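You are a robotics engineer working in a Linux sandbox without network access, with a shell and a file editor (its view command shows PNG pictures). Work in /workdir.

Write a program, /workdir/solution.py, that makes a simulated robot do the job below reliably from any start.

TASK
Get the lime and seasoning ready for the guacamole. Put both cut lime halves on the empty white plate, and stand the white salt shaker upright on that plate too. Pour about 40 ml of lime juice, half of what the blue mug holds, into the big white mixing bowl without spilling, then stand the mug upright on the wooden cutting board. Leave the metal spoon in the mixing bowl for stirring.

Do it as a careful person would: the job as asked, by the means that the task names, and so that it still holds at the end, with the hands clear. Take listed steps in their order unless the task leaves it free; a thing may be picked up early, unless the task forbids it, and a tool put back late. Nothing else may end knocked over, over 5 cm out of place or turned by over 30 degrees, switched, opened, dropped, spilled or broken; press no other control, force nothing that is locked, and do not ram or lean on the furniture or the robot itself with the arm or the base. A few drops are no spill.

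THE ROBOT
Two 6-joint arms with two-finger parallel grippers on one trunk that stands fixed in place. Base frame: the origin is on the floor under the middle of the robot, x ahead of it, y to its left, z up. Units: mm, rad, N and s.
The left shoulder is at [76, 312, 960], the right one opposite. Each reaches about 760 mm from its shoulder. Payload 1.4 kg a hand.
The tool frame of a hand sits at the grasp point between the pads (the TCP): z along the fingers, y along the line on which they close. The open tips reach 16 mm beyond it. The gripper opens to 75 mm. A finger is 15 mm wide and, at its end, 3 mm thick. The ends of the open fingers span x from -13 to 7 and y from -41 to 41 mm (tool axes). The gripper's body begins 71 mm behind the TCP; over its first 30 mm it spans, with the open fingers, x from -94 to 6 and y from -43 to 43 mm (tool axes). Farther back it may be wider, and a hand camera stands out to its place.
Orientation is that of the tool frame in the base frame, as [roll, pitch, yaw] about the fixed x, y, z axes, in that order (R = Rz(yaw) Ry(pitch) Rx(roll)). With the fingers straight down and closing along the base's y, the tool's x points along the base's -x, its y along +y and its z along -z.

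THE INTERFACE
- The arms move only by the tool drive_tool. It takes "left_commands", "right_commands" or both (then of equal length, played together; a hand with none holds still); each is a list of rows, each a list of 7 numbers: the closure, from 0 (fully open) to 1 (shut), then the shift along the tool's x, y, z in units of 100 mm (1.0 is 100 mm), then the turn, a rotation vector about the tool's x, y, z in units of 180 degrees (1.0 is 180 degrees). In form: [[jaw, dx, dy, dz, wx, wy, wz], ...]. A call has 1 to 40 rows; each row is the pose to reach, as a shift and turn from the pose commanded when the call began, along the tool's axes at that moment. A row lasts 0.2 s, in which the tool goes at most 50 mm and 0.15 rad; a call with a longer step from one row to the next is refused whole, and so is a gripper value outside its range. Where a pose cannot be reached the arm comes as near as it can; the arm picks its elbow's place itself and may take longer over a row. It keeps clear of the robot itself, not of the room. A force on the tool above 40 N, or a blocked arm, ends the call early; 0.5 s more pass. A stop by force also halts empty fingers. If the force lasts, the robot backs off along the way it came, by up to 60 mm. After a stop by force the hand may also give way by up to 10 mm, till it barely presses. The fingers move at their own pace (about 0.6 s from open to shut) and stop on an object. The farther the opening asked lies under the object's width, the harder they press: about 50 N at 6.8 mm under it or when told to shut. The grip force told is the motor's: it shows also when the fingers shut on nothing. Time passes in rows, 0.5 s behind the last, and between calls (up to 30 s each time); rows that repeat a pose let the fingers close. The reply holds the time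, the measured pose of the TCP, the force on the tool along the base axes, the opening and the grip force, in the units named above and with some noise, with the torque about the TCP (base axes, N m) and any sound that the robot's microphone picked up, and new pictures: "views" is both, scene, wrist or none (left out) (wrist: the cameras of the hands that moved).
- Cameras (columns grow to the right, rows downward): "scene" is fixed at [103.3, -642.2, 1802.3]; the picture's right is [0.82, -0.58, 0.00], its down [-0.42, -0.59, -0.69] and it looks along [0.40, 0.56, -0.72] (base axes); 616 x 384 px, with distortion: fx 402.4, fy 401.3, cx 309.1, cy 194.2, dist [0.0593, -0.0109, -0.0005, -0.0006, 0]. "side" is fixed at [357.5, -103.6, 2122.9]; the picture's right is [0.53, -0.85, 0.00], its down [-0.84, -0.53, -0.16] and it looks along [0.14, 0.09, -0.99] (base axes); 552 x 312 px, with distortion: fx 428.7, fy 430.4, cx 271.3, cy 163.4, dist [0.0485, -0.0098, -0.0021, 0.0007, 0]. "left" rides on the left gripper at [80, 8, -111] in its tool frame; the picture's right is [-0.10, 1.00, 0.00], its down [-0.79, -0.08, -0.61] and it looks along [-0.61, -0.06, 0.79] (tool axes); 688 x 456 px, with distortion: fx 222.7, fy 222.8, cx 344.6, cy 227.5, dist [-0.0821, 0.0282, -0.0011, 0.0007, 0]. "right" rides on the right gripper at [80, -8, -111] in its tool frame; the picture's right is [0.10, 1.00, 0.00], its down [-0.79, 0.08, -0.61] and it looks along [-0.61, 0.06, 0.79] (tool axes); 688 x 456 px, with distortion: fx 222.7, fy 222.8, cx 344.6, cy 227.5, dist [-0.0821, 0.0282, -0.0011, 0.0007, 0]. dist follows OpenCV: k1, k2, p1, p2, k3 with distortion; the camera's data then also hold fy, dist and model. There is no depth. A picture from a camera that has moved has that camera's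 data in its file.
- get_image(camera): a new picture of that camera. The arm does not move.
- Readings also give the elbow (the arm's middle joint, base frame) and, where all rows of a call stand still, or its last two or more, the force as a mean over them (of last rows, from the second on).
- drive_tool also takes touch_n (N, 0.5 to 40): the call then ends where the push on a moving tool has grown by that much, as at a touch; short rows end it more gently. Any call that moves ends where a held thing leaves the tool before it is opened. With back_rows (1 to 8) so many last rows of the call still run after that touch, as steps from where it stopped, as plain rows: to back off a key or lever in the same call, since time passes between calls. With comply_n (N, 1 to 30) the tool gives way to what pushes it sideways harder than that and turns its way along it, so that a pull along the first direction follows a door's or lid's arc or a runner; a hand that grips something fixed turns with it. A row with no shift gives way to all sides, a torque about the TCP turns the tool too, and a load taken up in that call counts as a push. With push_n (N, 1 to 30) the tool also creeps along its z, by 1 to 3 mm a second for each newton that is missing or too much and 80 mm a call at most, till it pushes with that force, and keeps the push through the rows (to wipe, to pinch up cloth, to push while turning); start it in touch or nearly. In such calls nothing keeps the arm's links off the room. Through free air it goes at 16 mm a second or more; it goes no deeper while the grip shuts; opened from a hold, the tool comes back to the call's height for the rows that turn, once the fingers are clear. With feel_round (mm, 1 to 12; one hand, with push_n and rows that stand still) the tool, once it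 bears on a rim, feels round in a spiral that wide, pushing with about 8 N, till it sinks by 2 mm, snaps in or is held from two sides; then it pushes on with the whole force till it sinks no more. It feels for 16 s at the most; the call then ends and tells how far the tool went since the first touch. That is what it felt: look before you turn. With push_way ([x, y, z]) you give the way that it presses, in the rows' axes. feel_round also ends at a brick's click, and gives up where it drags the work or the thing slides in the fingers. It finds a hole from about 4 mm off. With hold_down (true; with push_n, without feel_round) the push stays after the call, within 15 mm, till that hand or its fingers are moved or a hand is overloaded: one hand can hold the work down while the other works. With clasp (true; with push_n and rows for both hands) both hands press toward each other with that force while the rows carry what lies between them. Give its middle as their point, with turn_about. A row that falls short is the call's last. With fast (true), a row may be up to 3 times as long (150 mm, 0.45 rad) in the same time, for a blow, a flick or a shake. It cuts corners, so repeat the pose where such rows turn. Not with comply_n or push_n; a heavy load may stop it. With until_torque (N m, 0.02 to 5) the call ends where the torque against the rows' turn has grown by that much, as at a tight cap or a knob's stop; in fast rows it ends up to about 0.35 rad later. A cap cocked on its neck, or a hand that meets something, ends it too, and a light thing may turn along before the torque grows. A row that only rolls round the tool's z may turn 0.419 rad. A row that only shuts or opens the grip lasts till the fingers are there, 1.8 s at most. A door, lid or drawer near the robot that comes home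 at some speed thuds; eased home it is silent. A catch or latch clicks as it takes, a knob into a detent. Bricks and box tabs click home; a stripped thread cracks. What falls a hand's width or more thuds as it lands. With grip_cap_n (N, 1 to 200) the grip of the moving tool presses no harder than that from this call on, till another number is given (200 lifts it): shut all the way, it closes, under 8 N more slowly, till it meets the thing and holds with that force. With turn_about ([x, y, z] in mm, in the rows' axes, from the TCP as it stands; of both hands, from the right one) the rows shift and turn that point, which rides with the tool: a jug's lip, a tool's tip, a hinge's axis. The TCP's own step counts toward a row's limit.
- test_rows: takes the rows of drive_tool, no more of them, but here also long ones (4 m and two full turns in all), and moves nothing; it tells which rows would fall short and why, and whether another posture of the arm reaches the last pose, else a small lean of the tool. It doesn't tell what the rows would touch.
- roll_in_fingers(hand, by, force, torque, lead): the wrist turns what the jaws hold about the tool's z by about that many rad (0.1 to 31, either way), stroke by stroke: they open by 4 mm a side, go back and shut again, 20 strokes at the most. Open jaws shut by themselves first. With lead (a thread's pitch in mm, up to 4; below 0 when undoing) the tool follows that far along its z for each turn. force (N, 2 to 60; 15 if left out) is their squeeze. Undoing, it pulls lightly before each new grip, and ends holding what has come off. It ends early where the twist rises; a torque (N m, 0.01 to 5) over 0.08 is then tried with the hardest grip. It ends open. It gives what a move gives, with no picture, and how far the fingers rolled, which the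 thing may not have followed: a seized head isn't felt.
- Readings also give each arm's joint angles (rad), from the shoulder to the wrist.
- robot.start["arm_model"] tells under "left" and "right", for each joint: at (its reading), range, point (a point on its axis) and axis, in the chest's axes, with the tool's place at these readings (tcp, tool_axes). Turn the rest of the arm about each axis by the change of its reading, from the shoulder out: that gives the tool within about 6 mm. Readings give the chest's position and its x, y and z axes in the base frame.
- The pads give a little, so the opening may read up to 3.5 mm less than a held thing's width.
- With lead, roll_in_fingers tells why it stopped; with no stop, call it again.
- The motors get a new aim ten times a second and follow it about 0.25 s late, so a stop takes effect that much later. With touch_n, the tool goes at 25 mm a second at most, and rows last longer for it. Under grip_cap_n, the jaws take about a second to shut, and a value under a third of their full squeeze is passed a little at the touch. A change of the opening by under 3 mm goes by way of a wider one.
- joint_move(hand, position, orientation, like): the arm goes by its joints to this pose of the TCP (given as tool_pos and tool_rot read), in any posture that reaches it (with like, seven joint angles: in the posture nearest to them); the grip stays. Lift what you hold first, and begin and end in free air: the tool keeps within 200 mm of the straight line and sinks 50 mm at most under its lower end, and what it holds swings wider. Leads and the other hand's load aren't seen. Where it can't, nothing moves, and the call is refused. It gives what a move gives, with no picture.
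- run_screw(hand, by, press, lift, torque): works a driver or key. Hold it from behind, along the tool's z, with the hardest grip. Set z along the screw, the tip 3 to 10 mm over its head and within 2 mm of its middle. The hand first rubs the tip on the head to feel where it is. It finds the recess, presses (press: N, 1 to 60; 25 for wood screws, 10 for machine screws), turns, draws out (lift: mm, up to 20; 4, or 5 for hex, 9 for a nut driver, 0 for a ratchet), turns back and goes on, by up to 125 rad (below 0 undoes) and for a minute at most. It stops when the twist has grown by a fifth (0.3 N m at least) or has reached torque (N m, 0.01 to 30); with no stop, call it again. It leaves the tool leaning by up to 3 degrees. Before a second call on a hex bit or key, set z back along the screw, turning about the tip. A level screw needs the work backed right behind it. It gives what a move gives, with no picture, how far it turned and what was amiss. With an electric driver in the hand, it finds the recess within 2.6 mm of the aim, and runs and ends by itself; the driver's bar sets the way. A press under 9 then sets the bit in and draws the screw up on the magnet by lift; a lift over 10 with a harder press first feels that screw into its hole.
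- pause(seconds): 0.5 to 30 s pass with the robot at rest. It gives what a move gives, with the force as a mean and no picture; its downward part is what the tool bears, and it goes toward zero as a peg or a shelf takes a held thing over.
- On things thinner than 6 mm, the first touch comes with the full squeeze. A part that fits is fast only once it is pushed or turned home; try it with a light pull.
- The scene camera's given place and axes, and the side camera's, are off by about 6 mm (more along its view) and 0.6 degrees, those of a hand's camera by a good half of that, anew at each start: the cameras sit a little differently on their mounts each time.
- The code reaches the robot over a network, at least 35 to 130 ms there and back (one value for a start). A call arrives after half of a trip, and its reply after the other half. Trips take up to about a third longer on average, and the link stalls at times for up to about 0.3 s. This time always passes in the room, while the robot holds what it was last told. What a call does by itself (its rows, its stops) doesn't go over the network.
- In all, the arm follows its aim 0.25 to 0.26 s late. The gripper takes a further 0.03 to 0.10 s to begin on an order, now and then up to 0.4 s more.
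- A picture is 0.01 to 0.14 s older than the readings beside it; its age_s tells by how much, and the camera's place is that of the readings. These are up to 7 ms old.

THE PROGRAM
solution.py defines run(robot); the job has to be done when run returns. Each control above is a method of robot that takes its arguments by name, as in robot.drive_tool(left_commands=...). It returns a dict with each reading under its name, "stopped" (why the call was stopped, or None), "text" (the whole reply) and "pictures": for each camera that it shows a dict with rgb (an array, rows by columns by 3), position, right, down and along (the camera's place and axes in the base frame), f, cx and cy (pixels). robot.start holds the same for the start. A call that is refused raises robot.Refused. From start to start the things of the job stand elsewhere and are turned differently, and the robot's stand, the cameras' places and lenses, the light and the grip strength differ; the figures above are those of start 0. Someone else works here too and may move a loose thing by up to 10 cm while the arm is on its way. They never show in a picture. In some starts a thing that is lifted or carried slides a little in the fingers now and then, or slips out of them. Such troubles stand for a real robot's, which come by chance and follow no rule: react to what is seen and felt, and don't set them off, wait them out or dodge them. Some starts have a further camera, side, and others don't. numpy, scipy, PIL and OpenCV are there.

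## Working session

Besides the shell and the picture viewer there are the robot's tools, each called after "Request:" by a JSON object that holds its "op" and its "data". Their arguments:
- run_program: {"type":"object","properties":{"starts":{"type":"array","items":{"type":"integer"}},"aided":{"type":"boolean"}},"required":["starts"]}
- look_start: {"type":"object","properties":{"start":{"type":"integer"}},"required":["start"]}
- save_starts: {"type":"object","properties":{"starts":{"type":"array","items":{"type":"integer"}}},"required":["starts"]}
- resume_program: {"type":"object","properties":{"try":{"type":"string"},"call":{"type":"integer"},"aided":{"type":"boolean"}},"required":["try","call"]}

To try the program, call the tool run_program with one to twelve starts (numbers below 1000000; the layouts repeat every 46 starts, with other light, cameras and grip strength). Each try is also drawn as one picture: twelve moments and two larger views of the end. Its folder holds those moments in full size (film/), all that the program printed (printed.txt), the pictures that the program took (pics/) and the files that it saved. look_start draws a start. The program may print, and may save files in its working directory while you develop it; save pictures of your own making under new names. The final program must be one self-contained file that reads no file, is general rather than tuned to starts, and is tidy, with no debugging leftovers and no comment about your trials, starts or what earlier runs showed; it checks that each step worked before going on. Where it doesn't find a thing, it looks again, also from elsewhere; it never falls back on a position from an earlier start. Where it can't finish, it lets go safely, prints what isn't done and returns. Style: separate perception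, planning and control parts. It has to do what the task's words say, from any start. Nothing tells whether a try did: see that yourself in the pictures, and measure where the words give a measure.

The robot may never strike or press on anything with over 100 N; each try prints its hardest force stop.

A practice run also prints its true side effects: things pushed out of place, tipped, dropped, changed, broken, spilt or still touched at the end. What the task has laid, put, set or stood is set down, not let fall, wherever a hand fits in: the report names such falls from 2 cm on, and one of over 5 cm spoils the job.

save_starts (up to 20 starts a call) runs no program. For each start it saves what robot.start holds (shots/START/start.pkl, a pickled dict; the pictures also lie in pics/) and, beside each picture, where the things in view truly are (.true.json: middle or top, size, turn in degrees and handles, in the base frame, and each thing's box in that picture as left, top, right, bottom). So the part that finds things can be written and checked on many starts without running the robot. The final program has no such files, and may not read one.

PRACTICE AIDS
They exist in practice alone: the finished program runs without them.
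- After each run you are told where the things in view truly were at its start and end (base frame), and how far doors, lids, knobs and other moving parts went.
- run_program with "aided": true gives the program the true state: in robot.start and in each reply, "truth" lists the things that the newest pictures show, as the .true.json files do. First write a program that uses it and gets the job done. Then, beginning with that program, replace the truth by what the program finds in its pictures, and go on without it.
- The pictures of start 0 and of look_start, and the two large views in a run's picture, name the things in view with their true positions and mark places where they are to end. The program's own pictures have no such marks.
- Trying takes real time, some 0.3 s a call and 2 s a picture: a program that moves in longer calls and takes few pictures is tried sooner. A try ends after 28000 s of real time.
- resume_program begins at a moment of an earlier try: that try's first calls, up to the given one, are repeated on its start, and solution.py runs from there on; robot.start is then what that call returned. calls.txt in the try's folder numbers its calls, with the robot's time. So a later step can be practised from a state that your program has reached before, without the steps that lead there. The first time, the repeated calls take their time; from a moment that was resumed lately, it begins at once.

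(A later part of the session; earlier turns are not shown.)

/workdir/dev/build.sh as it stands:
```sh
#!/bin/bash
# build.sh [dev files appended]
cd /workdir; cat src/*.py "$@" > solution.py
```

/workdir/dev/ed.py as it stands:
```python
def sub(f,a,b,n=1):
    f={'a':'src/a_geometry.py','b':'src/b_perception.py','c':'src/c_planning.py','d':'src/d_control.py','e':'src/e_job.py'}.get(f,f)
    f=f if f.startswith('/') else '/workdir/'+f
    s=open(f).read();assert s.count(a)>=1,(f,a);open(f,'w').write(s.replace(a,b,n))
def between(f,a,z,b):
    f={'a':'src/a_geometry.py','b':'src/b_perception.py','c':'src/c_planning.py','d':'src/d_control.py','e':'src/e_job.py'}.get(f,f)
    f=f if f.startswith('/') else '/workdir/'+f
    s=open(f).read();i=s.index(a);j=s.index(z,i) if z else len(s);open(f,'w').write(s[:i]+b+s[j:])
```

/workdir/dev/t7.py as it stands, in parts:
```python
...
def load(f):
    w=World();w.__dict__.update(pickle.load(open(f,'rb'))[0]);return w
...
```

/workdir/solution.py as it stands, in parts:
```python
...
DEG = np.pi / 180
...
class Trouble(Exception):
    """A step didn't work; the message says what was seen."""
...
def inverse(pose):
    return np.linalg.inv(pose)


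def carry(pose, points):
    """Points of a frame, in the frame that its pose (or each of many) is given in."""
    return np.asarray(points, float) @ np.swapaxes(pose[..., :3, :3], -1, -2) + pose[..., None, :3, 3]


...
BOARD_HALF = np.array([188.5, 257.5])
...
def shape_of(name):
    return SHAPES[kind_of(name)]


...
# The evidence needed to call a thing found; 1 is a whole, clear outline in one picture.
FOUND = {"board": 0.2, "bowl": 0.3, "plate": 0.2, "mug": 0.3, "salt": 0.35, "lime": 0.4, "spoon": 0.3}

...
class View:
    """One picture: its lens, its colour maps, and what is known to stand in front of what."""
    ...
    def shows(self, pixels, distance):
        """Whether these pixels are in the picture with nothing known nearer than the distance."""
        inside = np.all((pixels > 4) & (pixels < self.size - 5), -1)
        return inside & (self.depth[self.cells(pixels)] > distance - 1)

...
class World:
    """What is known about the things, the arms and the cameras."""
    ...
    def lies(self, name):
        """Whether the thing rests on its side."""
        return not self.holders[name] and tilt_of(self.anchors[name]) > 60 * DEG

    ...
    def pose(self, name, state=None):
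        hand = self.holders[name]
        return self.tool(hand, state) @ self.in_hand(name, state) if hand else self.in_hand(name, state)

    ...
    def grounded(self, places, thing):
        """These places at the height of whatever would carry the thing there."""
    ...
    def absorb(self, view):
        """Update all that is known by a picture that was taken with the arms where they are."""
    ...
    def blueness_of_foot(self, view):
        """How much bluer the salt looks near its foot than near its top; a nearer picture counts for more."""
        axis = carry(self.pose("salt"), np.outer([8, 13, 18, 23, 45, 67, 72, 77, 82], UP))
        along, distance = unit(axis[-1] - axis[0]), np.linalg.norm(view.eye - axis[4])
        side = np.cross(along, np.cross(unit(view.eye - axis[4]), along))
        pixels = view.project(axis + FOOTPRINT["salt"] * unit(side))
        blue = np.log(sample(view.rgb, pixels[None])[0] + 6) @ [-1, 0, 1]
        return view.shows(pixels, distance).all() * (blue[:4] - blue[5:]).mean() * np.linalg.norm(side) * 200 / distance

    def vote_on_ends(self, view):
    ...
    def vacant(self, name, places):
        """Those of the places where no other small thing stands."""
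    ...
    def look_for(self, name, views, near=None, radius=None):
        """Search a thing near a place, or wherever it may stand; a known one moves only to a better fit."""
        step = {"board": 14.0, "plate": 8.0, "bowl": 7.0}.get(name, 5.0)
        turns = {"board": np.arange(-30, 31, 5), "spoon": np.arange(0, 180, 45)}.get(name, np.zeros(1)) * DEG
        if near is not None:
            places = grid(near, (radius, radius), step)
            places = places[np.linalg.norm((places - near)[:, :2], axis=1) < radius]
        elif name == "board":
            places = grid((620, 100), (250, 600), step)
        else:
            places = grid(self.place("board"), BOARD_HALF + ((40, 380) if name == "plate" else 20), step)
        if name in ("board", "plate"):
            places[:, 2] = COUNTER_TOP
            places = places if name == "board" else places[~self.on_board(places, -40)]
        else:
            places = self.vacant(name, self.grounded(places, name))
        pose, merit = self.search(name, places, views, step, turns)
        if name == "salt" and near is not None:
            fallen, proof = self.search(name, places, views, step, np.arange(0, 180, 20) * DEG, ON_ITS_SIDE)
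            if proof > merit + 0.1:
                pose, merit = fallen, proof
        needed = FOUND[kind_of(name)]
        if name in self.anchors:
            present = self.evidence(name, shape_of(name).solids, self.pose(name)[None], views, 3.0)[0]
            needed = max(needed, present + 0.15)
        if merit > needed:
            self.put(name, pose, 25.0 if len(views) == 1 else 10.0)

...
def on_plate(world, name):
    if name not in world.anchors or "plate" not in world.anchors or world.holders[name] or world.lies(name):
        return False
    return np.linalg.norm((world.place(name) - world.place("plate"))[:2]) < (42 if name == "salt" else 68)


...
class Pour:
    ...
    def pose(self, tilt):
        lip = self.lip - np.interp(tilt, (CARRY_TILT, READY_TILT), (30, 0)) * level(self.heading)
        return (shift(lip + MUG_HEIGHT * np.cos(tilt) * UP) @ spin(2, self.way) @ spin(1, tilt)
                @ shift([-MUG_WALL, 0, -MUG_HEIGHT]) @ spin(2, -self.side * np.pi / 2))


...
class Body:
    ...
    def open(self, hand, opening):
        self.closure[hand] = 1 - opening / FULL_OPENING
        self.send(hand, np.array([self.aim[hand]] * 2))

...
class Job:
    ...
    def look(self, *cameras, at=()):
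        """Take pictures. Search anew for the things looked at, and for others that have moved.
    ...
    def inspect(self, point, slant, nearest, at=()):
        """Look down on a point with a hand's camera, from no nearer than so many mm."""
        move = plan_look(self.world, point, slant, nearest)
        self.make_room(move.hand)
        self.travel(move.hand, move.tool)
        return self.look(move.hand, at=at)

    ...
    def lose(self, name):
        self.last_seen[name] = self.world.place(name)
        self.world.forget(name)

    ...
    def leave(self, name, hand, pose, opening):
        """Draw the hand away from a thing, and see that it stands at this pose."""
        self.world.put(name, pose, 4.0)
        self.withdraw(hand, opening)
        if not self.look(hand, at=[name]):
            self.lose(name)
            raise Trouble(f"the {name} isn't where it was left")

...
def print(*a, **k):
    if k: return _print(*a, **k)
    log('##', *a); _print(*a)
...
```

```bash
cd /workdir; for s in 14 8; do echo "=== $s"; awk '/^TOPPLE/{f=1} f' runs/042_start$s/log.txt | grep -v "^    call\|settled\|^PARK" | sed -E 's/dtool \[[^]]*\] \[[^]]*\]//; s/(boa|bow|mug|spo|fir|sec):[0-9.\/]+ ?//g' | cut -c1-150 | head -75; done
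```

```text
=== 14
TOPPLE [ 675.6 -208.5  957. ] -95.01429052899361 1.0543972407289812
## Trouble: toppled on purpose
RECOVER cpu 25
  see 23 scene  pla:1.00/1.00 
  see 24 side  pla:0.23/1.00 
  see 26 scene  pla:1.00/1.00 
  see 27 side  pla:1.00/0.98 
  see 28 left  pla:0.56/0.78 
  see 29 right  pla:1.00/0.99 
  search salt [ 865.3 -282.5  915. ] yaw 0  merit 0.82
  search salt [ 678.1 -223.2  955. ] yaw -100 lying -100 merit 3.36
PLAN salt right cost 4.06 
   BLUE 0.000 right votes 0.000
  see 32 right  sal:1.00/0.95
  see 33 scene  pla:0.90/1.00 
   BLUE 0.000 right votes 0.000
  see 35 right  sal:0.79/0.83
TAKE salt right cpu 42
  see 39 right  sal:0.52/0.36
    held salt foot [ 669.5 -235.  1018.6] tilt 92.8 moved [0.5 0.  0. ] [ 0.1 -2.4  0.1]
SET_DOWN salt plate cpu 43
  see 43 right  pla:0.67/1.00 sal:0.17/1.00
    held salt foot [ 549.4 -444.4  988.3] tilt 4.3 moved [ 2.5  0.5 -0.9] [ 0.6 -5.4  0.5]
  see 44 scene  pla:0.79/1.00 sal:0.32/0.00
    held salt foot [ 549.6 -443.7  988.1] tilt 4.2 moved [ 2.6  0.5 -1. ] [ 0.6 -5.3  0.5]
  see 49 right  pla:0.80/0.97
    held salt foot [ 549.9 -496.2  985.5] tilt 0.7 moved [ 2.6  0.5 -1. ] [ 0.6 -5.3  0.5]
  see 50 scene  pla:0.64/1.00 
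    held salt foot [ 549.8 -496.1  985.4] tilt 0.7 moved [ 2.6  0.5 -1. ] [ 0.6 -5.3  0.5]
  see 53 right  pla:0.71/1.00
    held salt foot [ 554.5 -487.5  943.6] tilt 0.2 moved [ 2.6  0.5 -1. ] [ 0.5 -5.3  0.4]
LET_GO salt cpu 47
  see 59 right  pla:0.84/1.00
  search salt [ 431.7 -508.3  915. ] yaw 0  merit 0.23
  search salt [ 427.  -563.1  935. ] yaw 84 lying 84 merit 0.23
  see 59 right  pla:0.84/1.00
  see 60 scene  pla:0.70/1.00 
  see 61 side  pla:0.83/1.00 
## Trouble: the salt isn't where it was left
RECOVER cpu 52
  see 64 scene  pla:0.63/1.00 
  see 65 side  pla:1.00/1.00 
  see 67 scene  pla:1.00/1.00 
  see 68 side  pla:1.00/1.00 
  see 69 left  pla:0.56/0.89 
  see 70 right  pla:1.00/0.90 
  search salt [ 586.7 -493.3  921.2] yaw 0  merit 0.34
  search salt [ 676.6 -530.2  941.2] yaw -176 lying -176 merit 0.20
SURVEY cpu 61
  see 71 scene  pla:1.00/1.00 
  see 72 side  pla:1.00/1.00 
  see 73 left  pla:0.56/0.94 
  see 74 right  pla:1.00/0.90 
  search salt [530.7  27.5 935. ] yaw 0  merit 0.20
  see 71 scene  pla:1.00/1.00 
  see 72 side  pla:1.00/1.00 
  see 73 left  pla:0.56/0.89 
  see 74 right  pla:1.00/0.90 
  see 76 right  
  see 71 scene  pla:1.00/1.00 
  see 72 side  pla:1.00/1.00 
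  see 76 right  
  search salt [415.9 -57.4 915. ] yaw 0  merit 0.37
  see 71 scene  pla:1.00/1.00 sal:1.00/0.29
  see 72 side  pla:1.00/1.00 sal:0.78/0.64
  see 76 right  sal:1.00/0.08
PLAN salt right cost 0.04 
  see 81 right  sal:1.00/0.03
  see 82 scene  pla:1.00/1.00 sal:0.29/0.43
  search salt [415.4 -61.3 915. ] yaw 0  merit 0.54
  search salt [ 413.8 -136.2  935. ] yaw 88 lying 88 merit 0.85
  see 81 right  sal:1.00/0.03
   BLUE -0.000 scene votes 0.000
  see 82 scene  pla:1.00/1.00 sal:0.65/0.65
   BLUE -0.000 side votes 0.000
=== 8
TOPPLE [584.4  64.1 957. ] 115.44265774734016 1.2296443143810294
## Trouble: toppled on purpose
RECOVER cpu 25
  see 29 scene  pla:1.00/1.00 
  see 30 side  pla:1.00/1.00 
  see 33 scene  pla:1.00/1.00 
  see 34 side  pla:1.00/1.00 
  see 35 left  pla:0.72/0.78 
  see 36 right  pla:1.00/1.00 
  search salt [486.2  64.7 935. ] yaw 0  merit 1.03
  search salt [542.6  28.2 955. ] yaw 144 lying 144 merit 2.09
PLAN salt right cost 1.52 
   BLUE 0.000 right votes 0.000
  see 40 right  pla:0.19/1.00 sal:1.00/0.87
  see 41 scene  pla:1.00/1.00 
   BLUE 0.000 right votes 0.000
  see 45 right  sal:1.00/0.85
TAKE salt right cpu 44
  see 51 right  sal:0.86/0.94
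    held salt foot [ 547.3   42.4 1021.3] tilt 89.3 moved [4.2 2.5 0.8] [-0.8 -1.   1. ]
SET_DOWN salt plate cpu 45
  see 55 right  pla:0.40/1.00 sal:0.56/0.70
    held salt foot [ 571.8 -446.6  978.9] tilt 4.0 moved [5.3 3.8 1.5] [-2.   1.2  2.5]
  see 56 scene  pla:0.80/1.00 
    held salt foot [ 571.5 -446.4  978.8] tilt 4.0 moved [5.3 3.8 1.5] [-2.   1.2  2.5]
  see 58 right  pla:0.46/1.00 sal:0.46/0.96
    held salt foot [ 581.  -452.2  941.4] tilt 1.5 moved [5.3 4.6 2.2] [-2.7  1.8  3.3]
LET_GO salt cpu 48
  see 63 right  pla:0.47/1.00 sal:0.40/1.00
  see 65 scene  pla:1.00/1.00 
  see 66 side  pla:1.00/1.00 
  see 67 left  pla:0.59/0.79 sal:0.53/0.90
  see 68 right  pla:0.88/1.00 sal:0.23/1.00
  world board [623.1 -38.4 914.7] yaw 1 tilt 0
  world bowl [709.   -7.9 935.1] yaw 0 tilt 0
  world mug [507.1 -23.2 935.1] yaw 177 tilt 0
  world plate [ 584.2 -453.9  915.2] yaw 0 tilt 0
  world first lime [ 554.  -176.1  934.9] yaw 0 tilt 0
  world second lime [ 617.8 -182.2  935. ] yaw 0 tilt 0
  world spoon [531.8 200.2 935. ] yaw 157 tilt 0
  world salt [ 584.3 -453.7  921. ] yaw -15 tilt 0
  arm left [  0.1  -0.6  -0.3  -2.7   0.5  -2.6 -15.4   2.   -0.6   0.2  -0.2  -0. ] mount [ 5.9  0.7 -4.3]
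  arm right [-0.1  1.1 -0.2  2.9  0.8 -1.3  9.4  6.4 -3.7 -0.1 -0.7 -0. ] mount [0.3 2.4 0.5]
## All is done.
```

```bash
cd /workdir; for s in 22 36; do echo "=== $s"; awk '/^TOPPLE/{f=1} f' runs/042_start$s/log.txt | grep -v "^    call\|settled\|^PARK" | sed -E 's/dtool \[[^]]*\] \[[^]]*\]//; s/(boa|bow|mug|spo|fir|sec):[0-9.\/]+ ?//g' | cut -c1-150 | head -22; done
```

```text
=== 22
TOPPLE [630.1 141.7 957. ] -89.13223173093594 1.1899797767155271
## Trouble: toppled on purpose
RECOVER cpu 25
  see 26 scene  pla:0.49/1.00 
  see 27 side  pla:1.00/1.00 
  see 29 scene  pla:1.00/1.00 
  see 30 side  pla:1.00/1.00 
  see 31 left  pla:1.00/1.00 
  see 32 right  pla:1.00/1.00 
  search salt [828.8 166.  915. ] yaw 0  merit 0.51
  search salt [837.7 188.8 935. ] yaw -108 lying -108 merit 2.56
## Trouble: the salt is out of reach
RECOVER cpu 39
   BLUE 0.016 scene votes 0.000
  see 33 scene  pla:1.00/1.00 sal:1.00/0.93
   BLUE 0.000 side votes 0.016
  see 34 side  pla:1.00/1.00 sal:1.00/0.95
## Trouble: the salt is out of reach
RECOVER cpu 44
   BLUE 0.015 scene votes 0.016
  see 35 scene  pla:1.00/1.00 sal:1.00/0.89
   BLUE 0.000 side votes 0.031
=== 36
TOPPLE [649.2 178.3 957. ] -75.9322051431109 0.19802971527707386
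## Trouble: toppled on purpose
RECOVER cpu 25
  see 32 scene  pla:1.00/0.89 
  see 33 side  pla:0.80/1.00 
  see 35 scene  pla:1.00/0.91 
  see 36 side  pla:1.00/1.00 
  see 37 left  pla:1.00/1.00 
  see 38 right  pla:1.00/1.00 
  search salt [664.3 149.7 935. ] yaw 0  merit 0.52
  search salt [665.8  84.7 955. ] yaw 92 lying 92 merit 3.41
## Trouble: the salt is out of reach
RECOVER cpu 40
   BLUE -0.006 scene votes 0.000
  see 39 scene  pla:1.00/0.93 sal:1.00/1.00
   BLUE 0.014 side votes 0.006
  see 40 side  pla:1.00/1.00 sal:1.00/1.00
## Trouble: the salt is out of reach
RECOVER cpu 45
   BLUE 0.000 scene votes 0.020
  see 41 scene  pla:1.00/0.90 sal:1.00/1.00
   BLUE 0.014 side votes 0.020
```

```bash
cd /workdir/dev && python - <<'E'
from ed import *
sub('b','''        return view.shows(pixels, distance).all() * (blue[:4] - blue[5:]).mean() * np.linalg.norm(side) * 200 / distance
''','''        weight = view.shows(pixels, distance - 45).all() * np.linalg.norm(side) * 200 / distance
        return weight * (blue[:4] - blue[5:]).mean()
''')
sub('b','''            if proof > merit + 0.1:''','''            if proof > max(merit + 0.1, FOUND["fallen salt"]):''')
sub('b','''FOUND = {"board": 0.2, "bowl": 0.3, "plate": 0.2, "mug": 0.3, "salt": 0.35, "lime": 0.4, "spoon": 0.3}''','''FOUND = {"board": 0.2, "bowl": 0.3, "plate": 0.2, "mug": 0.3, "salt": 0.35, "fallen salt": 1.0, "lime": 0.4,
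         "spoon": 0.3}''')
sub('b','''            places = self.vacant(name, self.grounded(places, name))
''','''            places = places[carry(inverse(self.pose("board")), places)[:, 0] > -BOARD_HALF[0]]
            places = self.vacant(name, self.grounded(places, name))
        if not len(places):
            return
''')
sub('e','''        if not self.look(hand, at=[name]):
            self.lose(name)
            raise Trouble(f"the {name} isn't where it was left")''','''        middle = carry(pose, [shape_of(name).centre])[0]
        if not self.look(hand, at=[name]) and not self.inspect(middle, 70 * DEG, 190, at=[name]):
            self.lose(name)
            raise Trouble(f"the {name} isn't where it was left")''')
E
cd /workdir; export OMP_NUM_THREADS=1 OPENBLAS_NUM_THREADS=1; dev/build.sh; cat > dev/t13.py <<'E'
import sys,glob,pickle
sys.path.insert(0,'.')
import numpy as np
import solution as S
import collections
res=collections.defaultdict(list)
for r in sorted(glob.glob('runs/04[12]_start*')):
    for f in sorted(glob.glob(r+'/w*.pkl'))[:60]:
        d,name,raw=pickle.load(open(f,'rb'))
        w=S.World(); w.__dict__.update(d)
        if 'salt' not in w.anchors or w.holders['salt']: continue
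        if not w.lies('salt') and (r.endswith('290') or '042' in r or S.on_plate(w,'salt')): continue
        v=S.View(name,raw); fits=w.absorb(v)
        if fits.get('salt',(0,0))[1]>0.4:
            b=w.blueness_of_foot(v)
            if b: res[('lying' if w.lies('salt') else 'up', name if name not in S.HANDS else 'hand')].append(b)
for k,v in res.items(): print(k,len(v),'neg',np.sum(np.array(v)<0),np.round(np.percentile(v,[0,10,50,90]),3))
E
timeout 500 python dev/t13.py
```

```text
('up', 'hand') 82 neg 2 [-0.007  0.017  0.044  0.157]
('up', 'scene') 27 neg 5 [-0.001 -0.001  0.004  0.01 ]
('lying', 'hand') 4 neg 0 [0.094 0.096 0.131 0.21 ]
('lying', 'side') 14 neg 0 [0.004 0.004 0.014 0.017]
('lying', 'scene') 10 neg 0 [0.006 0.008 0.012 0.016]
```

```bash
cd /workdir; awk 'length>120' src/*.py; dev/build.sh dev/hook.py; python -c "import solution"; rm -f log.txt joints.pkl; cat dev/ov.sh
```

```text
for d in /workdir/runs/$1_start*; do echo -n "== ${d##*start}: "; grep -E '^(PLAN|##|RECOVER)|SPOONLINE|JUICE|!!|WAIT' $d/log.txt | sed -E 's/PLAN //; s/first lime/L1/; s/second lime/L2/; s/ right/ r/; s/ left cost/ l cost/; s/ cost//; s/ \[\] \[\]//; s/ scene//; s/RECOVER cpu [0-9]+/REC/; s/ +/ /g; s/; the commanded.*//' | cut -c1-80 | tr '\n' ';' ; echo; done
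```

Request:
{"op": "run_program", "data": {"starts": [298,299,300,301,302,303,304,305,306,307]}}

```text
start 298: the program ran to its end; ended at 330 s after 197 calls; force stops 0; side effects: none; picture: runs/043_start298/film.png
truly, at the start (base frame, mm): lime half middle [568.0, 166.0, 948.0], turned -180.0 degrees; side plate top [606.0, -105.0, 921.0], turned 100.0 degrees; lime half middle [504.0, 172.0, 948.0], turned -140.0 degrees; salt shaker middle [655.0, 88.0, 980.0], turned -12.0 degrees; mug middle [445.0, 322.0, 982.0], turned 131.0 degrees; mixing bowl middle [660.0, 340.0, 983.0], turned 180.0 degrees; cutting board top [574.0, 310.0, 935.0], turned 180.0 degrees; spoon middle [610.0, 505.0, 944.0], turned -5.0 degrees; dishwasher power button middle [362.0, 420.0, 825.0], slid to -0.0 (shut 0.0, open 2.0); dishwasher start button middle [362.0, 360.0, 825.0], slid to -0.0 (shut 0.0, open 2.0); side plate middle [606.0, -105.0, 925.0], turned 100.0 degrees; cutting board middle [574.0, 310.0, 925.0], turned -179.0 degrees; food tub middle [672.0, -455.0, 835.0], turned -170.0 degrees; red plate middle [670.0, -455.0, 771.0], turned -180.0 degrees; dish towel middle [352.0, -551.0, 555.0]
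truly, at the end (base frame, mm): lime half middle [582.0, -143.0, 935.0], turned 180.0 degrees; side plate top [606.0, -105.0, 921.0], turned 100.0 degrees; lime half middle [581.0, -83.0, 935.0], turned -170.0 degrees; salt shaker middle [635.0, -105.0, 967.0], turned 10.0 degrees; mug middle [464.0, 120.0, 982.0], turned 155.0 degrees; mixing bowl middle [660.0, 340.0, 983.0], turned 180.0 degrees; cutting board top [574.0, 310.0, 935.0], turned -180.0 degrees; spoon middle [585.0, 313.0, 1009.0], turned 24.0 degrees; dishwasher start button middle [362.0, 360.0, 825.0], slid to -0.0 (shut 0.0, open 2.0); dishwasher power button middle [362.0, 420.0, 825.0], slid to -0.0 (shut 0.0, open 2.0); cutting board middle [574.0, 310.0, 925.0], turned -179.0 degrees
truly, parts that move: dishwasher power button slides from 0 (shut) to 2 (open) mm: -0 at the start, -0 to -0 on the way, -0 at the end; dishwasher start button slides from 0 (shut) to 2 (open) mm: -0 at the start, -0 to -0 on the way, -0 at the end; kettle switch turns from 0 (shut) to 14 (open) degrees: 0 at the start, 0 to 0 on the way, 0 at the end; kettle lid turns from 0 (shut) to 82 (open) degrees: -0 at the start, -0 to -0 on the way, -0 at the end; tea box lid turns from 0 (shut) to 100 (open) degrees: -0 at the start, -0 to -0 on the way, -0 at the end
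All is done.

start 299: the program ran to its end; ended at 339 s after 190 calls; force stops 0; side effects: none; picture: runs/043_start299/film.png
truly, at the start (base frame, mm): lime half middle [568.0, -34.0, 948.0], turned -180.0 degrees; side plate top [587.0, -291.0, 921.0], turned -6.0 degrees; lime half middle [504.0, -28.0, 948.0], turned -140.0 degrees; salt shaker middle [632.0, -34.0, 980.0], turned -11.0 degrees; mug middle [470.0, 177.0, 982.0], turned 120.0 degrees; mixing bowl middle [660.0, 140.0, 983.0], turned 180.0 degrees; cutting board top [574.0, 110.0, 935.0], turned 180.0 degrees; spoon middle [517.0, 337.0, 944.0], turned 3.0 degrees; side plate middle [587.0, -291.0, 925.0], turned -6.0 degrees; red onion middle [380.0, 750.0, 948.0], turned 180.0 degrees; dishwasher power button middle [362.0, 220.0, 825.0], slid to -0.0 (shut 0.0, open 2.0); dishwasher start button middle [362.0, 160.0, 825.0], slid to -0.0 (shut 0.0, open 2.0); fork middle [615.0, 505.0, 926.0], turned -3.0 degrees; cutlery drawer middle [467.0, 715.0, 752.0], slid to 0.0 (shut 0.0, open 360.0)
truly, at the end (base frame, mm): lime half middle [596.0, -252.0, 935.0], turned -165.0 degrees; side plate top [587.0, -291.0, 921.0], turned -6.0 degrees; lime half middle [550.0, -290.0, 935.0], turned -170.0 degrees; salt shaker middle [609.0, -312.0, 967.0], turned -26.0 degrees; mug middle [464.0, -46.0, 982.0], turned 135.0 degrees; mixing bowl middle [660.0, 140.0, 983.0], turned 180.0 degrees; cutting board top [574.0, 110.0, 935.0], turned 180.0 degrees; spoon middle [587.0, 178.0, 1011.0], turned -31.0 degrees; dishwasher power button middle [362.0, 220.0, 825.0], slid to -0.0 (shut 0.0, open 2.0); dishwasher start button middle [362.0, 160.0, 825.0], slid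 to -0.0 (shut 0.0, open 2.0); side plate middle [587.0, -291.0, 925.0], turned -6.0 degrees; red onion middle [380.0, 750.0, 948.0], turned 180.0 degrees
truly, parts that move: dishwasher power button slides from 0 (shut) to 2 (open) mm: -0 at the start, -0 to -0 on the way, -0 at the end; dishwasher start button slides from 0 (shut) to 2 (open) mm: -0 at the start, -0 to -0 on the way, -0 at the end; cutlery drawer slides from 0 (shut) to 360 (open) mm: 0 at the start, 0 to 0 on the way, 0 at the end; kettle switch turns from 0 (shut) to 14 (open) degrees: 0 at the start, 0 to 0 on the way, 0 at the end; kettle lid turns from 0 (shut) to 82 (open) degrees: -0 at the start, -0 to -0 on the way, -0 at the end; tea box lid turns from 0 (shut) to 100 (open) degrees: -0 at the start, -0 to -0 on the way, -0 at the end
All is done.

start 300: the program ran to its end; ended at 411 s after 239 calls; force stops 0; side effects: none; picture: runs/043_start300/film.png
truly, at the start (base frame, mm): lime half middle [618.0, -84.0, 948.0], turned -180.0 degrees; side plate top [621.0, -319.0, 921.0], turned 178.0 degrees; lime half middle [554.0, -78.0, 948.0], turned -140.0 degrees; salt shaker middle [748.0, -63.0, 980.0], turned 5.0 degrees; mug middle [473.0, 135.0, 982.0], turned 74.0 degrees; mixing bowl middle [710.0, 90.0, 983.0], turned 180.0 degrees; cutting board top [624.0, 60.0, 935.0], turned 180.0 degrees; spoon middle [633.0, 285.0, 944.0], turned -16.0 degrees; red onion middle [430.0, 700.0, 948.0], turned 180.0 degrees; side plate middle [621.0, -319.0, 925.0], turned 178.0 degrees; dishwasher power button middle [412.0, 170.0, 825.0], slid to -0.0 (shut 0.0, open 2.0); dishwasher start button middle [412.0, 110.0, 825.0], slid to -0.0 (shut 0.0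, open 2.0); cutlery drawer middle [517.0, 665.0, 752.0], slid to 0.0 (shut 0.0, open 360.0); cilantro bunch middle [429.0, 847.0, 953.0], turned 180.0 degrees; dishwasher door middle [443.0, -78.0, 524.0], turned to -0.0 degrees (shut 0.0, open 88.0)
truly, at the end (base frame, mm): lime half middle [643.0, -341.0, 935.0], turned 127.0 degrees; side plate top [621.0, -319.0, 921.0], turned 177.0 degrees; lime half middle [588.0, -319.0, 935.0], turned -162.0 degrees; salt shaker middle [631.0, -293.0, 967.0], turned -15.0 degrees; mug middle [514.0, -96.0, 982.0], turned 141.0 degrees; mixing bowl middle [710.0, 90.0, 983.0], turned -180.0 degrees; cutting board top [624.0, 60.0, 935.0], turned -180.0 degrees; spoon middle [635.0, 103.0, 1009.0], turned -7.0 degrees; dishwasher power button middle [412.0, 170.0, 825.0], slid to -0.0 (shut 0.0, open 2.0); red onion middle [430.0, 700.0, 948.0], turned 180.0 degrees; side plate middle [621.0, -319.0, 925.0], turned 177.0 degrees; dishwasher start button middle [412.0, 110.0, 825.0], slid to -0.0 (shut 0.0, open 2.0)
truly, parts that move: dishwasher power button slides from 0 (shut) to 2 (open) mm: -0 at the start, -0 to -0 on the way, -0 at the end; dishwasher start button slides from 0 (shut) to 2 (open) mm: -0 at the start, -0 to -0 on the way, -0 at the end; cutlery drawer slides from 0 (shut) to 360 (open) mm: 0 at the start, 0 to 0 on the way, 0 at the end; dishwasher door turns from 0 (shut) to 88 (open) degrees: -0 at the start, -0 to -0 on the way, -0 at the end; kettle switch turns from 0 (shut) to 14 (open) degrees: 0 at the start, 0 to 0 on the way, 0 at the end; kettle lid turns from 0 (shut) to 82 (open) degrees: -0 at the start, -0 to -0 on the way, -0 at the end; tea box lid turns from 0 (shut) to 100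 (open) degrees: -0 at the start, -0 to -0 on the way, -0 at the end
Trouble: the fingers shut to 0 mm on the salt
All is done.

start 301: the program ran to its end; ended at 412 s after 222 calls; force stops 0; side effects: none; picture: runs/043_start301/film.png
truly, at the start (base frame, mm): lime half middle [618.0, -184.0, 948.0], turned -180.0 degrees; side plate top [608.0, -438.0, 921.0], turned -91.0 degrees; lime half middle [554.0, -178.0, 948.0], turned -140.0 degrees; salt shaker middle [754.0, -191.0, 980.0], turned 167.0 degrees; mug middle [525.0, -55.0, 982.0], turned -2.0 degrees; mixing bowl middle [710.0, -10.0, 983.0], turned 180.0 degrees; cutting board top [624.0, -40.0, 935.0], turned 180.0 degrees; spoon middle [567.0, 173.0, 944.0], turned -161.0 degrees; red onion middle [430.0, 600.0, 948.0], turned 180.0 degrees; side plate middle [608.0, -438.0, 925.0], turned -91.0 degrees; dishwasher start button middle [412.0, 10.0, 825.0], slid to -0.0 (shut 0.0, open 2.0); cilantro bunch middle [429.0, 747.0, 953.0], turned 180.0 degrees; dishwasher power button middle [412.0, 70.0, 825.0], slid to -0.0 (shut 0.0, open 2.0); dishwasher door middle [443.0, -178.0, 524.0], turned to -0.0 degrees (shut 0.0, open 88.0); cutlery drawer middle [517.0, 565.0, 752.0], slid to 0.0 (shut 0.0, open 360.0); cutting board middle [624.0, -40.0, 925.0], turned -179.0 degrees
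truly, at the end (base frame, mm): lime half middle [639.0, -427.0, 935.0], turned 165.0 degrees; side plate top [608.0, -438.0, 921.0], turned -91.0 degrees; lime half middle [575.0, -425.0, 935.0], turned -177.0 degrees; salt shaker middle [611.0, -467.0, 967.0], turned 138.0 degrees; mug middle [511.0, -241.0, 982.0], turned -168.0 degrees; mixing bowl middle [710.0, -10.0, 983.0], turned 180.0 degrees; cutting board top [624.0, -40.0, 935.0], turned 180.0 degrees; spoon middle [654.0, -63.0, 1008.0], turned 45.0 degrees; red onion middle [430.0, 600.0, 948.0], turned 180.0 degrees; side plate middle [608.0, -438.0, 925.0], turned -91.0 degrees
truly, parts that move: dishwasher start button slides from 0 (shut) to 2 (open) mm: -0 at the start, -0 to -0 on the way, -0 at the end; dishwasher power button slides from 0 (shut) to 2 (open) mm: -0 at the start, -0 to -0 on the way, -0 at the end; dishwasher door turns from 0 (shut) to 88 (open) degrees: -0 at the start, -0 to -0 on the way, -0 at the end; cutlery drawer slides from 0 (shut) to 360 (open) mm: 0 at the start, 0 to 0 on the way, 0 at the end; kettle switch turns from 0 (shut) to 14 (open) degrees: 0 at the start, 0 to 0 on the way, 0 at the end; kettle lid turns from 0 (shut) to 82 (open) degrees: -0 at the start, -0 to -0 on the way, -0 at the end
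All is done.

start 302: the program ran to its end; ended at 380 s after 209 calls; force stops 0; side effects: none; picture: runs/043_start302/film.png
truly, at the start (base frame, mm): lime half middle [518.0, 316.0, 948.0], turned -180.0 degrees; side plate top [561.0, 28.0, 921.0], turned -5.0 degrees; lime half middle [454.0, 322.0, 948.0], turned -140.0 degrees; salt shaker middle [596.0, 280.0, 980.0], turned 4.0 degrees; mug middle [378.0, 479.0, 982.0], turned -87.0 degrees; mixing bowl middle [610.0, 490.0, 983.0], turned 180.0 degrees; cutting board top [524.0, 460.0, 935.0], turned 180.0 degrees; spoon middle [467.0, 654.0, 944.0], turned 172.0 degrees; food tub middle [622.0, -305.0, 835.0], turned -170.0 degrees; red plate middle [620.0, -305.0, 771.0], turned -180.0 degrees; dishwasher start button middle [312.0, 510.0, 825.0], slid to -0.0 (shut 0.0, open 2.0); dishwasher power button middle [312.0, 570.0, 825.0], slid to -0.0 (shut 0.0, open 2.0); yellow sponge middle [738.0, -462.0, 930.0]; cutting board middle [524.0, 460.0, 925.0], turned -179.0 degrees; side plate middle [561.0, 28.0, 925.0], turned -5.0 degrees; whole lime middle [712.0, -10.0, 941.0], turned -180.0 degrees
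truly, at the end (base frame, mm): lime half middle [574.0, -4.0, 935.0], turned 120.0 degrees; side plate top [561.0, 28.0, 921.0], turned -5.0 degrees; lime half middle [530.0, 42.0, 935.0], turned -162.0 degrees; salt shaker middle [583.0, 47.0, 967.0], turned -40.0 degrees; mug middle [497.0, 264.0, 982.0], turned 178.0 degrees; mixing bowl middle [610.0, 490.0, 983.0], turned -180.0 degrees; cutting board top [524.0, 460.0, 935.0], turned -180.0 degrees; spoon middle [664.0, 538.0, 1006.0], turned -138.0 degrees; cutting board middle [524.0, 461.0, 925.0], turned -179.0 degrees
truly, parts that move: dishwasher start button slides from 0 (shut) to 2 (open) mm: -0 at the start, -0 to -0 on the way, -0 at the end; dishwasher power button slides from 0 (shut) to 2 (open) mm: -0 at the start, -0 to -0 on the way, -0 at the end; swivel spout turns from -55 (shut) to 35 (open) degrees: 0 at the start, 0 to 0 on the way, 0 at the end; kettle switch turns from 0 (shut) to 14 (open) degrees: 0 at the start, 0 to 0 on the way, 0 at the end; tea box lid turns from 0 (shut) to 100 (open) degrees: -0 at the start, -0 to -0 on the way, -0 at the end; kettle lid turns from 0 (shut) to 82 (open) degrees: -0 at the start, -0 to -0 on the way, -0 at the end
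Trouble: the left arm was stopped: stopped in row 9 (left hand): the held thing left the tool; the commanded pose is now the measured one
All is done.

start 303: the program ran to its end; ended at 414 s after 254 calls; force stops 0; side effects: none; picture: runs/043_start303/film.png
truly, at the start (base frame, mm): lime half middle [618.0, 116.0, 948.0], turned -180.0 degrees; side plate top [570.0, -151.0, 921.0], turned 153.0 degrees; lime half middle [554.0, 122.0, 948.0], turned -140.0 degrees; salt shaker middle [684.0, 119.0, 980.0], turned -90.0 degrees; mug middle [492.0, 294.0, 982.0], turned -109.0 degrees; mixing bowl middle [710.0, 290.0, 983.0], turned 180.0 degrees; cutting board top [624.0, 260.0, 935.0], turned 180.0 degrees; spoon middle [599.0, 454.0, 944.0], turned -1.0 degrees; dishwasher start button middle [412.0, 310.0, 825.0], slid to -0.0 (shut 0.0, open 2.0); dishwasher power button middle [412.0, 370.0, 825.0], slid to -0.0 (shut 0.0, open 2.0); side plate middle [570.0, -151.0, 925.0], turned 153.0 degrees; cutting board middle [624.0, 260.0, 925.0], turned -179.0 degrees; dishwasher door middle [443.0, 122.0, 524.0], turned to -0.0 degrees (shut 0.0, open 88.0)
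truly, at the end (base frame, mm): lime half middle [606.0, -126.0, 935.0], turned 165.0 degrees; side plate top [570.0, -151.0, 921.0], turned 153.0 degrees; lime half middle [546.0, -129.0, 936.0], turned -163.0 degrees; salt shaker middle [559.0, -179.0, 967.0], turned -119.0 degrees; mug middle [513.0, 71.0, 982.0], turned 145.0 degrees; mixing bowl middle [710.0, 290.0, 983.0], turned 180.0 degrees; cutting board top [624.0, 260.0, 935.0], turned 180.0 degrees; spoon middle [631.0, 274.0, 1010.0], turned 15.0 degrees; dishwasher power button middle [412.0, 370.0, 825.0], slid to -0.0 (shut 0.0, open 2.0); dishwasher start button middle [412.0, 310.0, 825.0], slid to -0.0 (shut 0.0, open 2.0); cutting board middle [624.0, 260.0, 925.0], turned -179.0 degrees; side plate middle [570.0, -151.0, 925.0], turned 153.0 degrees
truly, parts that move: dishwasher start button slides from 0 (shut) to 2 (open) mm: -0 at the start, -0 to -0 on the way, -0 at the end; dishwasher power button slides from 0 (shut) to 2 (open) mm: -0 at the start, -0 to -0 on the way, -0 at the end; dishwasher door turns from 0 (shut) to 88 (open) degrees: -0 at the start, -0 to -0 on the way, -0 at the end; kettle switch turns from 0 (shut) to 14 (open) degrees: 0 at the start, 0 to 0 on the way, 0 at the end; tea box lid turns from 0 (shut) to 100 (open) degrees: -0 at the start, -0 to -0 on the way, -0 at the end; kettle lid turns from 0 (shut) to 82 (open) degrees: -0 at the start, -0 to -0 on the way, -0 at the end
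Trouble: the left arm was stopped: stopped in row 8 (left hand): the held thing left the tool; the commanded pose is now the measured one
All is done.

start 304: the program ran to its end; ended at 448 s after 247 calls; force stops 0; side effects: none; picture: runs/043_start304/film.png
truly, at the start (base frame, mm): lime half middle [618.0, -184.0, 948.0], turned -180.0 degrees; side plate top [618.0, -456.0, 921.0], turned -160.0 degrees; lime half middle [554.0, -178.0, 948.0], turned -140.0 degrees; salt shaker middle [729.0, -163.0, 980.0], turned 90.0 degrees; mug middle [486.0, -26.0, 982.0], turned -68.0 degrees; mixing bowl middle [710.0, -10.0, 983.0], turned 180.0 degrees; cutting board top [624.0, -40.0, 935.0], turned 180.0 degrees; spoon middle [560.0, 181.0, 944.0], turned -174.0 degrees; red onion middle [430.0, 600.0, 948.0], turned 180.0 degrees; dishwasher start button middle [412.0, 10.0, 825.0], slid to -0.0 (shut 0.0, open 2.0); side plate middle [618.0, -456.0, 925.0], turned -160.0 degrees; cilantro bunch middle [429.0, 747.0, 953.0], turned 180.0 degrees; dishwasher power button middle [412.0, 70.0, 825.0], slid to -0.0 (shut 0.0, open 2.0); dishwasher door middle [443.0, -178.0, 524.0], turned to -0.0 degrees (shut 0.0, open 88.0); cutlery drawer middle [517.0, 565.0, 752.0], slid to 0.0 (shut 0.0, open 360.0); cutting board middle [624.0, -40.0, 925.0], turned -179.0 degrees
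truly, at the end (base frame, mm): lime half middle [643.0, -422.0, 935.0], turned 165.0 degrees; side plate top [618.0, -456.0, 921.0], turned -160.0 degrees; lime half middle [585.0, -442.0, 935.0], turned -176.0 degrees; salt shaker middle [628.0, -482.0, 967.0], turned 61.0 degrees; mug middle [507.0, -238.0, 982.0], turned -172.0 degrees; mixing bowl middle [710.0, -10.0, 983.0], turned 180.0 degrees; cutting board top [624.0, -40.0, 935.0], turned 180.0 degrees; spoon middle [636.0, -16.0, 1007.0], turned 0.0 degrees; red onion middle [430.0, 600.0, 948.0], turned 180.0 degrees; side plate middle [618.0, -456.0, 925.0], turned -160.0 degrees
truly, parts that move: dishwasher start button slides from 0 (shut) to 2 (open) mm: -0 at the start, -0 to -0 on the way, -0 at the end; dishwasher power button slides from 0 (shut) to 2 (open) mm: -0 at the start, -0 to -0 on the way, -0 at the end; dishwasher door turns from 0 (shut) to 88 (open) degrees: -0 at the start, -0 to -0 on the way, -0 at the end; cutlery drawer slides from 0 (shut) to 360 (open) mm: 0 at the start, 0 to 0 on the way, 0 at the end; kettle switch turns from 0 (shut) to 14 (open) degrees: 0 at the start, 0 to 0 on the way, 0 at the end; tea box lid turns from 0 (shut) to 100 (open) degrees: -0 at the start, -0 to -0 on the way, -0 at the end; kettle lid turns from 0 (shut) to 82 (open) degrees: -0 at the start, -0 to -0 on the way, -0 at the end
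All is done.

start 305: the program ran to its end; ended at 473 s after 265 calls; force stops 0; side effects: none; picture: runs/043_start305/film.png
truly, at the start (base frame, mm): lime half middle [618.0, -184.0, 948.0], turned -180.0 degrees; side plate top [625.0, -442.0, 921.0], turned 157.0 degrees; lime half middle [554.0, -178.0, 948.0], turned -140.0 degrees; salt shaker middle [694.0, -154.0, 980.0], turned -95.0 degrees; mug middle [524.0, -43.0, 982.0], turned -111.0 degrees; mixing bowl middle [710.0, -10.0, 983.0], turned 180.0 degrees; cutting board top [624.0, -40.0, 935.0], turned 180.0 degrees; spoon middle [622.0, 179.0, 944.0], turned 159.0 degrees; red onion middle [430.0, 600.0, 948.0], turned 180.0 degrees; dishwasher start button middle [412.0, 10.0, 825.0], slid to -0.0 (shut 0.0, open 2.0); side plate middle [625.0, -442.0, 925.0], turned 157.0 degrees; cilantro bunch middle [429.0, 747.0, 953.0], turned 180.0 degrees; dishwasher power button middle [412.0, 70.0, 825.0], slid to -0.0 (shut 0.0, open 2.0); dishwasher door middle [443.0, -178.0, 524.0], turned to -0.0 degrees (shut 0.0, open 88.0); cutlery drawer middle [517.0, 565.0, 752.0], slid to 0.0 (shut 0.0, open 360.0); cutting board middle [624.0, -40.0, 925.0], turned -179.0 degrees
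truly, at the end (base frame, mm): lime half middle [651.0, -433.0, 935.0], turned -170.0 degrees; side plate top [625.0, -442.0, 921.0], turned 157.0 degrees; lime half middle [587.0, -408.0, 936.0], turned 179.0 degrees; salt shaker middle [612.0, -472.0, 967.0], turned -148.0 degrees; mug middle [511.0, -232.0, 982.0], turned 164.0 degrees; mixing bowl middle [710.0, -10.0, 983.0], turned 180.0 degrees; cutting board top [624.0, -40.0, 935.0], turned 180.0 degrees; spoon middle [633.0, -16.0, 1008.0], turned -10.0 degrees; red onion middle [430.0, 600.0, 948.0], turned 180.0 degrees; side plate middle [625.0, -442.0, 925.0], turned 157.0 degrees
truly, parts that move: dishwasher start button slides from 0 (shut) to 2 (open) mm: -0 at the start, -0 to -0 on the way, -0 at the end; dishwasher power button slides from 0 (shut) to 2 (open) mm: -0 at the start, -0 to -0 on the way, -0 at the end; dishwasher door turns from 0 (shut) to 88 (open) degrees: -0 at the start, -0 to -0 on the way, -0 at the end; cutlery drawer slides from 0 (shut) to 360 (open) mm: 0 at the start, 0 to 0 on the way, 0 at the end; kettle switch turns from 0 (shut) to 14 (open) degrees: 0 at the start, 0 to 0 on the way, 0 at the end; kettle lid turns from 0 (shut) to 82 (open) degrees: -0 at the start, -0 to -0 on the way, -0 at the end; tea box lid turns from 0 (shut) to 100 (open) degrees: -0 at the start, -0 to -0 on the way, -0 at the end
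All is done.

start 306: the program ran to its end; ended at 487 s after 259 calls; force stops 0; side effects: none; picture: runs/043_start306/film.png
truly, at the start (base frame, mm): lime half middle [618.0, -184.0, 948.0], turned -180.0 degrees; side plate top [556.0, -429.0, 921.0], turned -87.0 degrees; lime half middle [554.0, -178.0, 948.0], turned -140.0 degrees; salt shaker middle [774.0, -184.0, 980.0], turned -87.0 degrees; mug middle [513.0, 45.0, 982.0], turned -32.0 degrees; mixing bowl middle [710.0, -10.0, 983.0], turned 180.0 degrees; cutting board top [624.0, -40.0, 935.0], turned 180.0 degrees; spoon middle [600.0, 180.0, 944.0], turned -165.0 degrees; side plate middle [556.0, -429.0, 925.0], turned -87.0 degrees; dishwasher start button middle [412.0, 10.0, 825.0], slid to -0.0 (shut 0.0, open 2.0); cilantro bunch middle [429.0, 747.0, 953.0], turned 180.0 degrees; dishwasher power button middle [412.0, 70.0, 825.0], slid to -0.0 (shut 0.0, open 2.0); dishwasher door middle [443.0, -178.0, 524.0], turned to -0.0 degrees (shut 0.0, open 88.0); cutlery drawer middle [517.0, 565.0, 752.0], slid to 0.0 (shut 0.0, open 360.0); cutting board middle [624.0, -40.0, 925.0], turned -179.0 degrees
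truly, at the end (base frame, mm): lime half middle [586.0, -417.0, 935.0], turned -172.0 degrees; side plate top [556.0, -429.0, 921.0], turned -87.0 degrees; lime half middle [523.0, -416.0, 935.0], turned -177.0 degrees; salt shaker middle [557.0, -458.0, 967.0], turned -110.0 degrees; mug middle [509.0, -239.0, 982.0], turned -172.0 degrees; mixing bowl middle [710.0, -10.0, 983.0], turned 180.0 degrees; cutting board top [624.0, -40.0, 935.0], turned -180.0 degrees; spoon middle [634.0, -13.0, 1007.0], turned 2.0 degrees; red onion middle [430.0, 600.0, 948.0], turned 180.0 degrees; side plate middle [556.0, -429.0, 925.0], turned -87.0 degrees
truly, parts that move: dishwasher start button slides from 0 (shut) to 2 (open) mm: -0 at the start, -0 to -0 on the way, -0 at the end; dishwasher power button slides from 0 (shut) to 2 (open) mm: -0 at the start, -0 to -0 on the way, -0 at the end; dishwasher door turns from 0 (shut) to 88 (open) degrees: -0 at the start, -0 to -0 on the way, -0 at the end; cutlery drawer slides from 0 (shut) to 360 (open) mm: 0 at the start, 0 to 0 on the way, 0 at the end; kettle switch turns from 0 (shut) to 14 (open) degrees: 0 at the start, 0 to 0 on the way, 0 at the end; tea box lid turns from 0 (shut) to 100 (open) degrees: -0 at the start, -0 to -0 on the way, -0 at the end; kettle lid turns from 0 (shut) to 82 (open) degrees: -0 at the start, -0 to -0 on the way, -0 at the end
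Trouble: there is no place for the spoon in reach
All is done.

start 307: the program ran to its end; ended at 287 s after 172 calls; force stops 0; side effects: none; picture: runs/043_start307/film.png
truly, at the start (base frame, mm): lime half middle [618.0, -184.0, 948.0], turned -180.0 degrees; side plate top [659.0, -414.0, 921.0], turned 90.0 degrees; lime half middle [554.0, -178.0, 948.0], turned -140.0 degrees; salt shaker middle [668.0, -273.0, 980.0], turned -81.0 degrees; mug middle [474.0, 38.0, 982.0], turned 95.0 degrees; mixing bowl middle [710.0, -10.0, 983.0], turned 180.0 degrees; cutting board top [624.0, -40.0, 935.0], turned 180.0 degrees; spoon middle [570.0, 160.0, 944.0], turned -16.0 degrees; red onion middle [430.0, 600.0, 948.0], turned 180.0 degrees; dishwasher start button middle [412.0, 10.0, 825.0], slid to -0.0 (shut 0.0, open 2.0); cilantro bunch middle [429.0, 747.0, 953.0], turned 180.0 degrees; side plate middle [659.0, -414.0, 925.0], turned 90.0 degrees; dishwasher power button middle [412.0, 70.0, 825.0], slid to -0.0 (shut 0.0, open 2.0); dishwasher door middle [443.0, -178.0, 524.0], turned to -0.0 degrees (shut 0.0, open 88.0); cutlery drawer middle [517.0, 565.0, 752.0], slid to 0.0 (shut 0.0, open 360.0); cutting board middle [624.0, -40.0, 925.0], turned -179.0 degrees
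truly, at the end (base frame, mm): lime half middle [659.0, -447.0, 935.0], turned 143.0 degrees; side plate top [659.0, -414.0, 921.0], turned 90.0 degrees; lime half middle [624.0, -399.0, 935.0], turned -178.0 degrees; salt shaker middle [677.0, -393.0, 967.0], turned -96.0 degrees; mug middle [484.0, -106.0, 982.0], turned 133.0 degrees; mixing bowl middle [710.0, -10.0, 983.0], turned 180.0 degrees; cutting board top [624.0, -40.0, 935.0], turned 180.0 degrees; spoon middle [635.0, -4.0, 1007.0], turned -1.0 degrees; red onion middle [430.0, 600.0, 948.0], turned 180.0 degrees
truly, parts that move: dishwasher start button slides from 0 (shut) to 2 (open) mm: -0 at the start, -0 to -0 on the way, -0 at the end; dishwasher power button slides from 0 (shut) to 2 (open) mm: -0 at the start, -0 to -0 on the way, -0 at the end; dishwasher door turns from 0 (shut) to 88 (open) degrees: -0 at the start, -0 to -0 on the way, -0 at the end; cutlery drawer slides from 0 (shut) to 360 (open) mm: 0 at the start, 0 to 0 on the way, 0 at the end; kettle switch turns from 0 (shut) to 14 (open) degrees: 0 at the start, 0 to 0 on the way, 0 at the end; kettle lid turns from 0 (shut) to 82 (open) degrees: -0 at the start, -0 to -0 on the way, -0 at the end; tea box lid turns from 0 (shut) to 100 (open) degrees: -0 at the start, -0 to -0 on the way, -0 at the end
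All is done.
```

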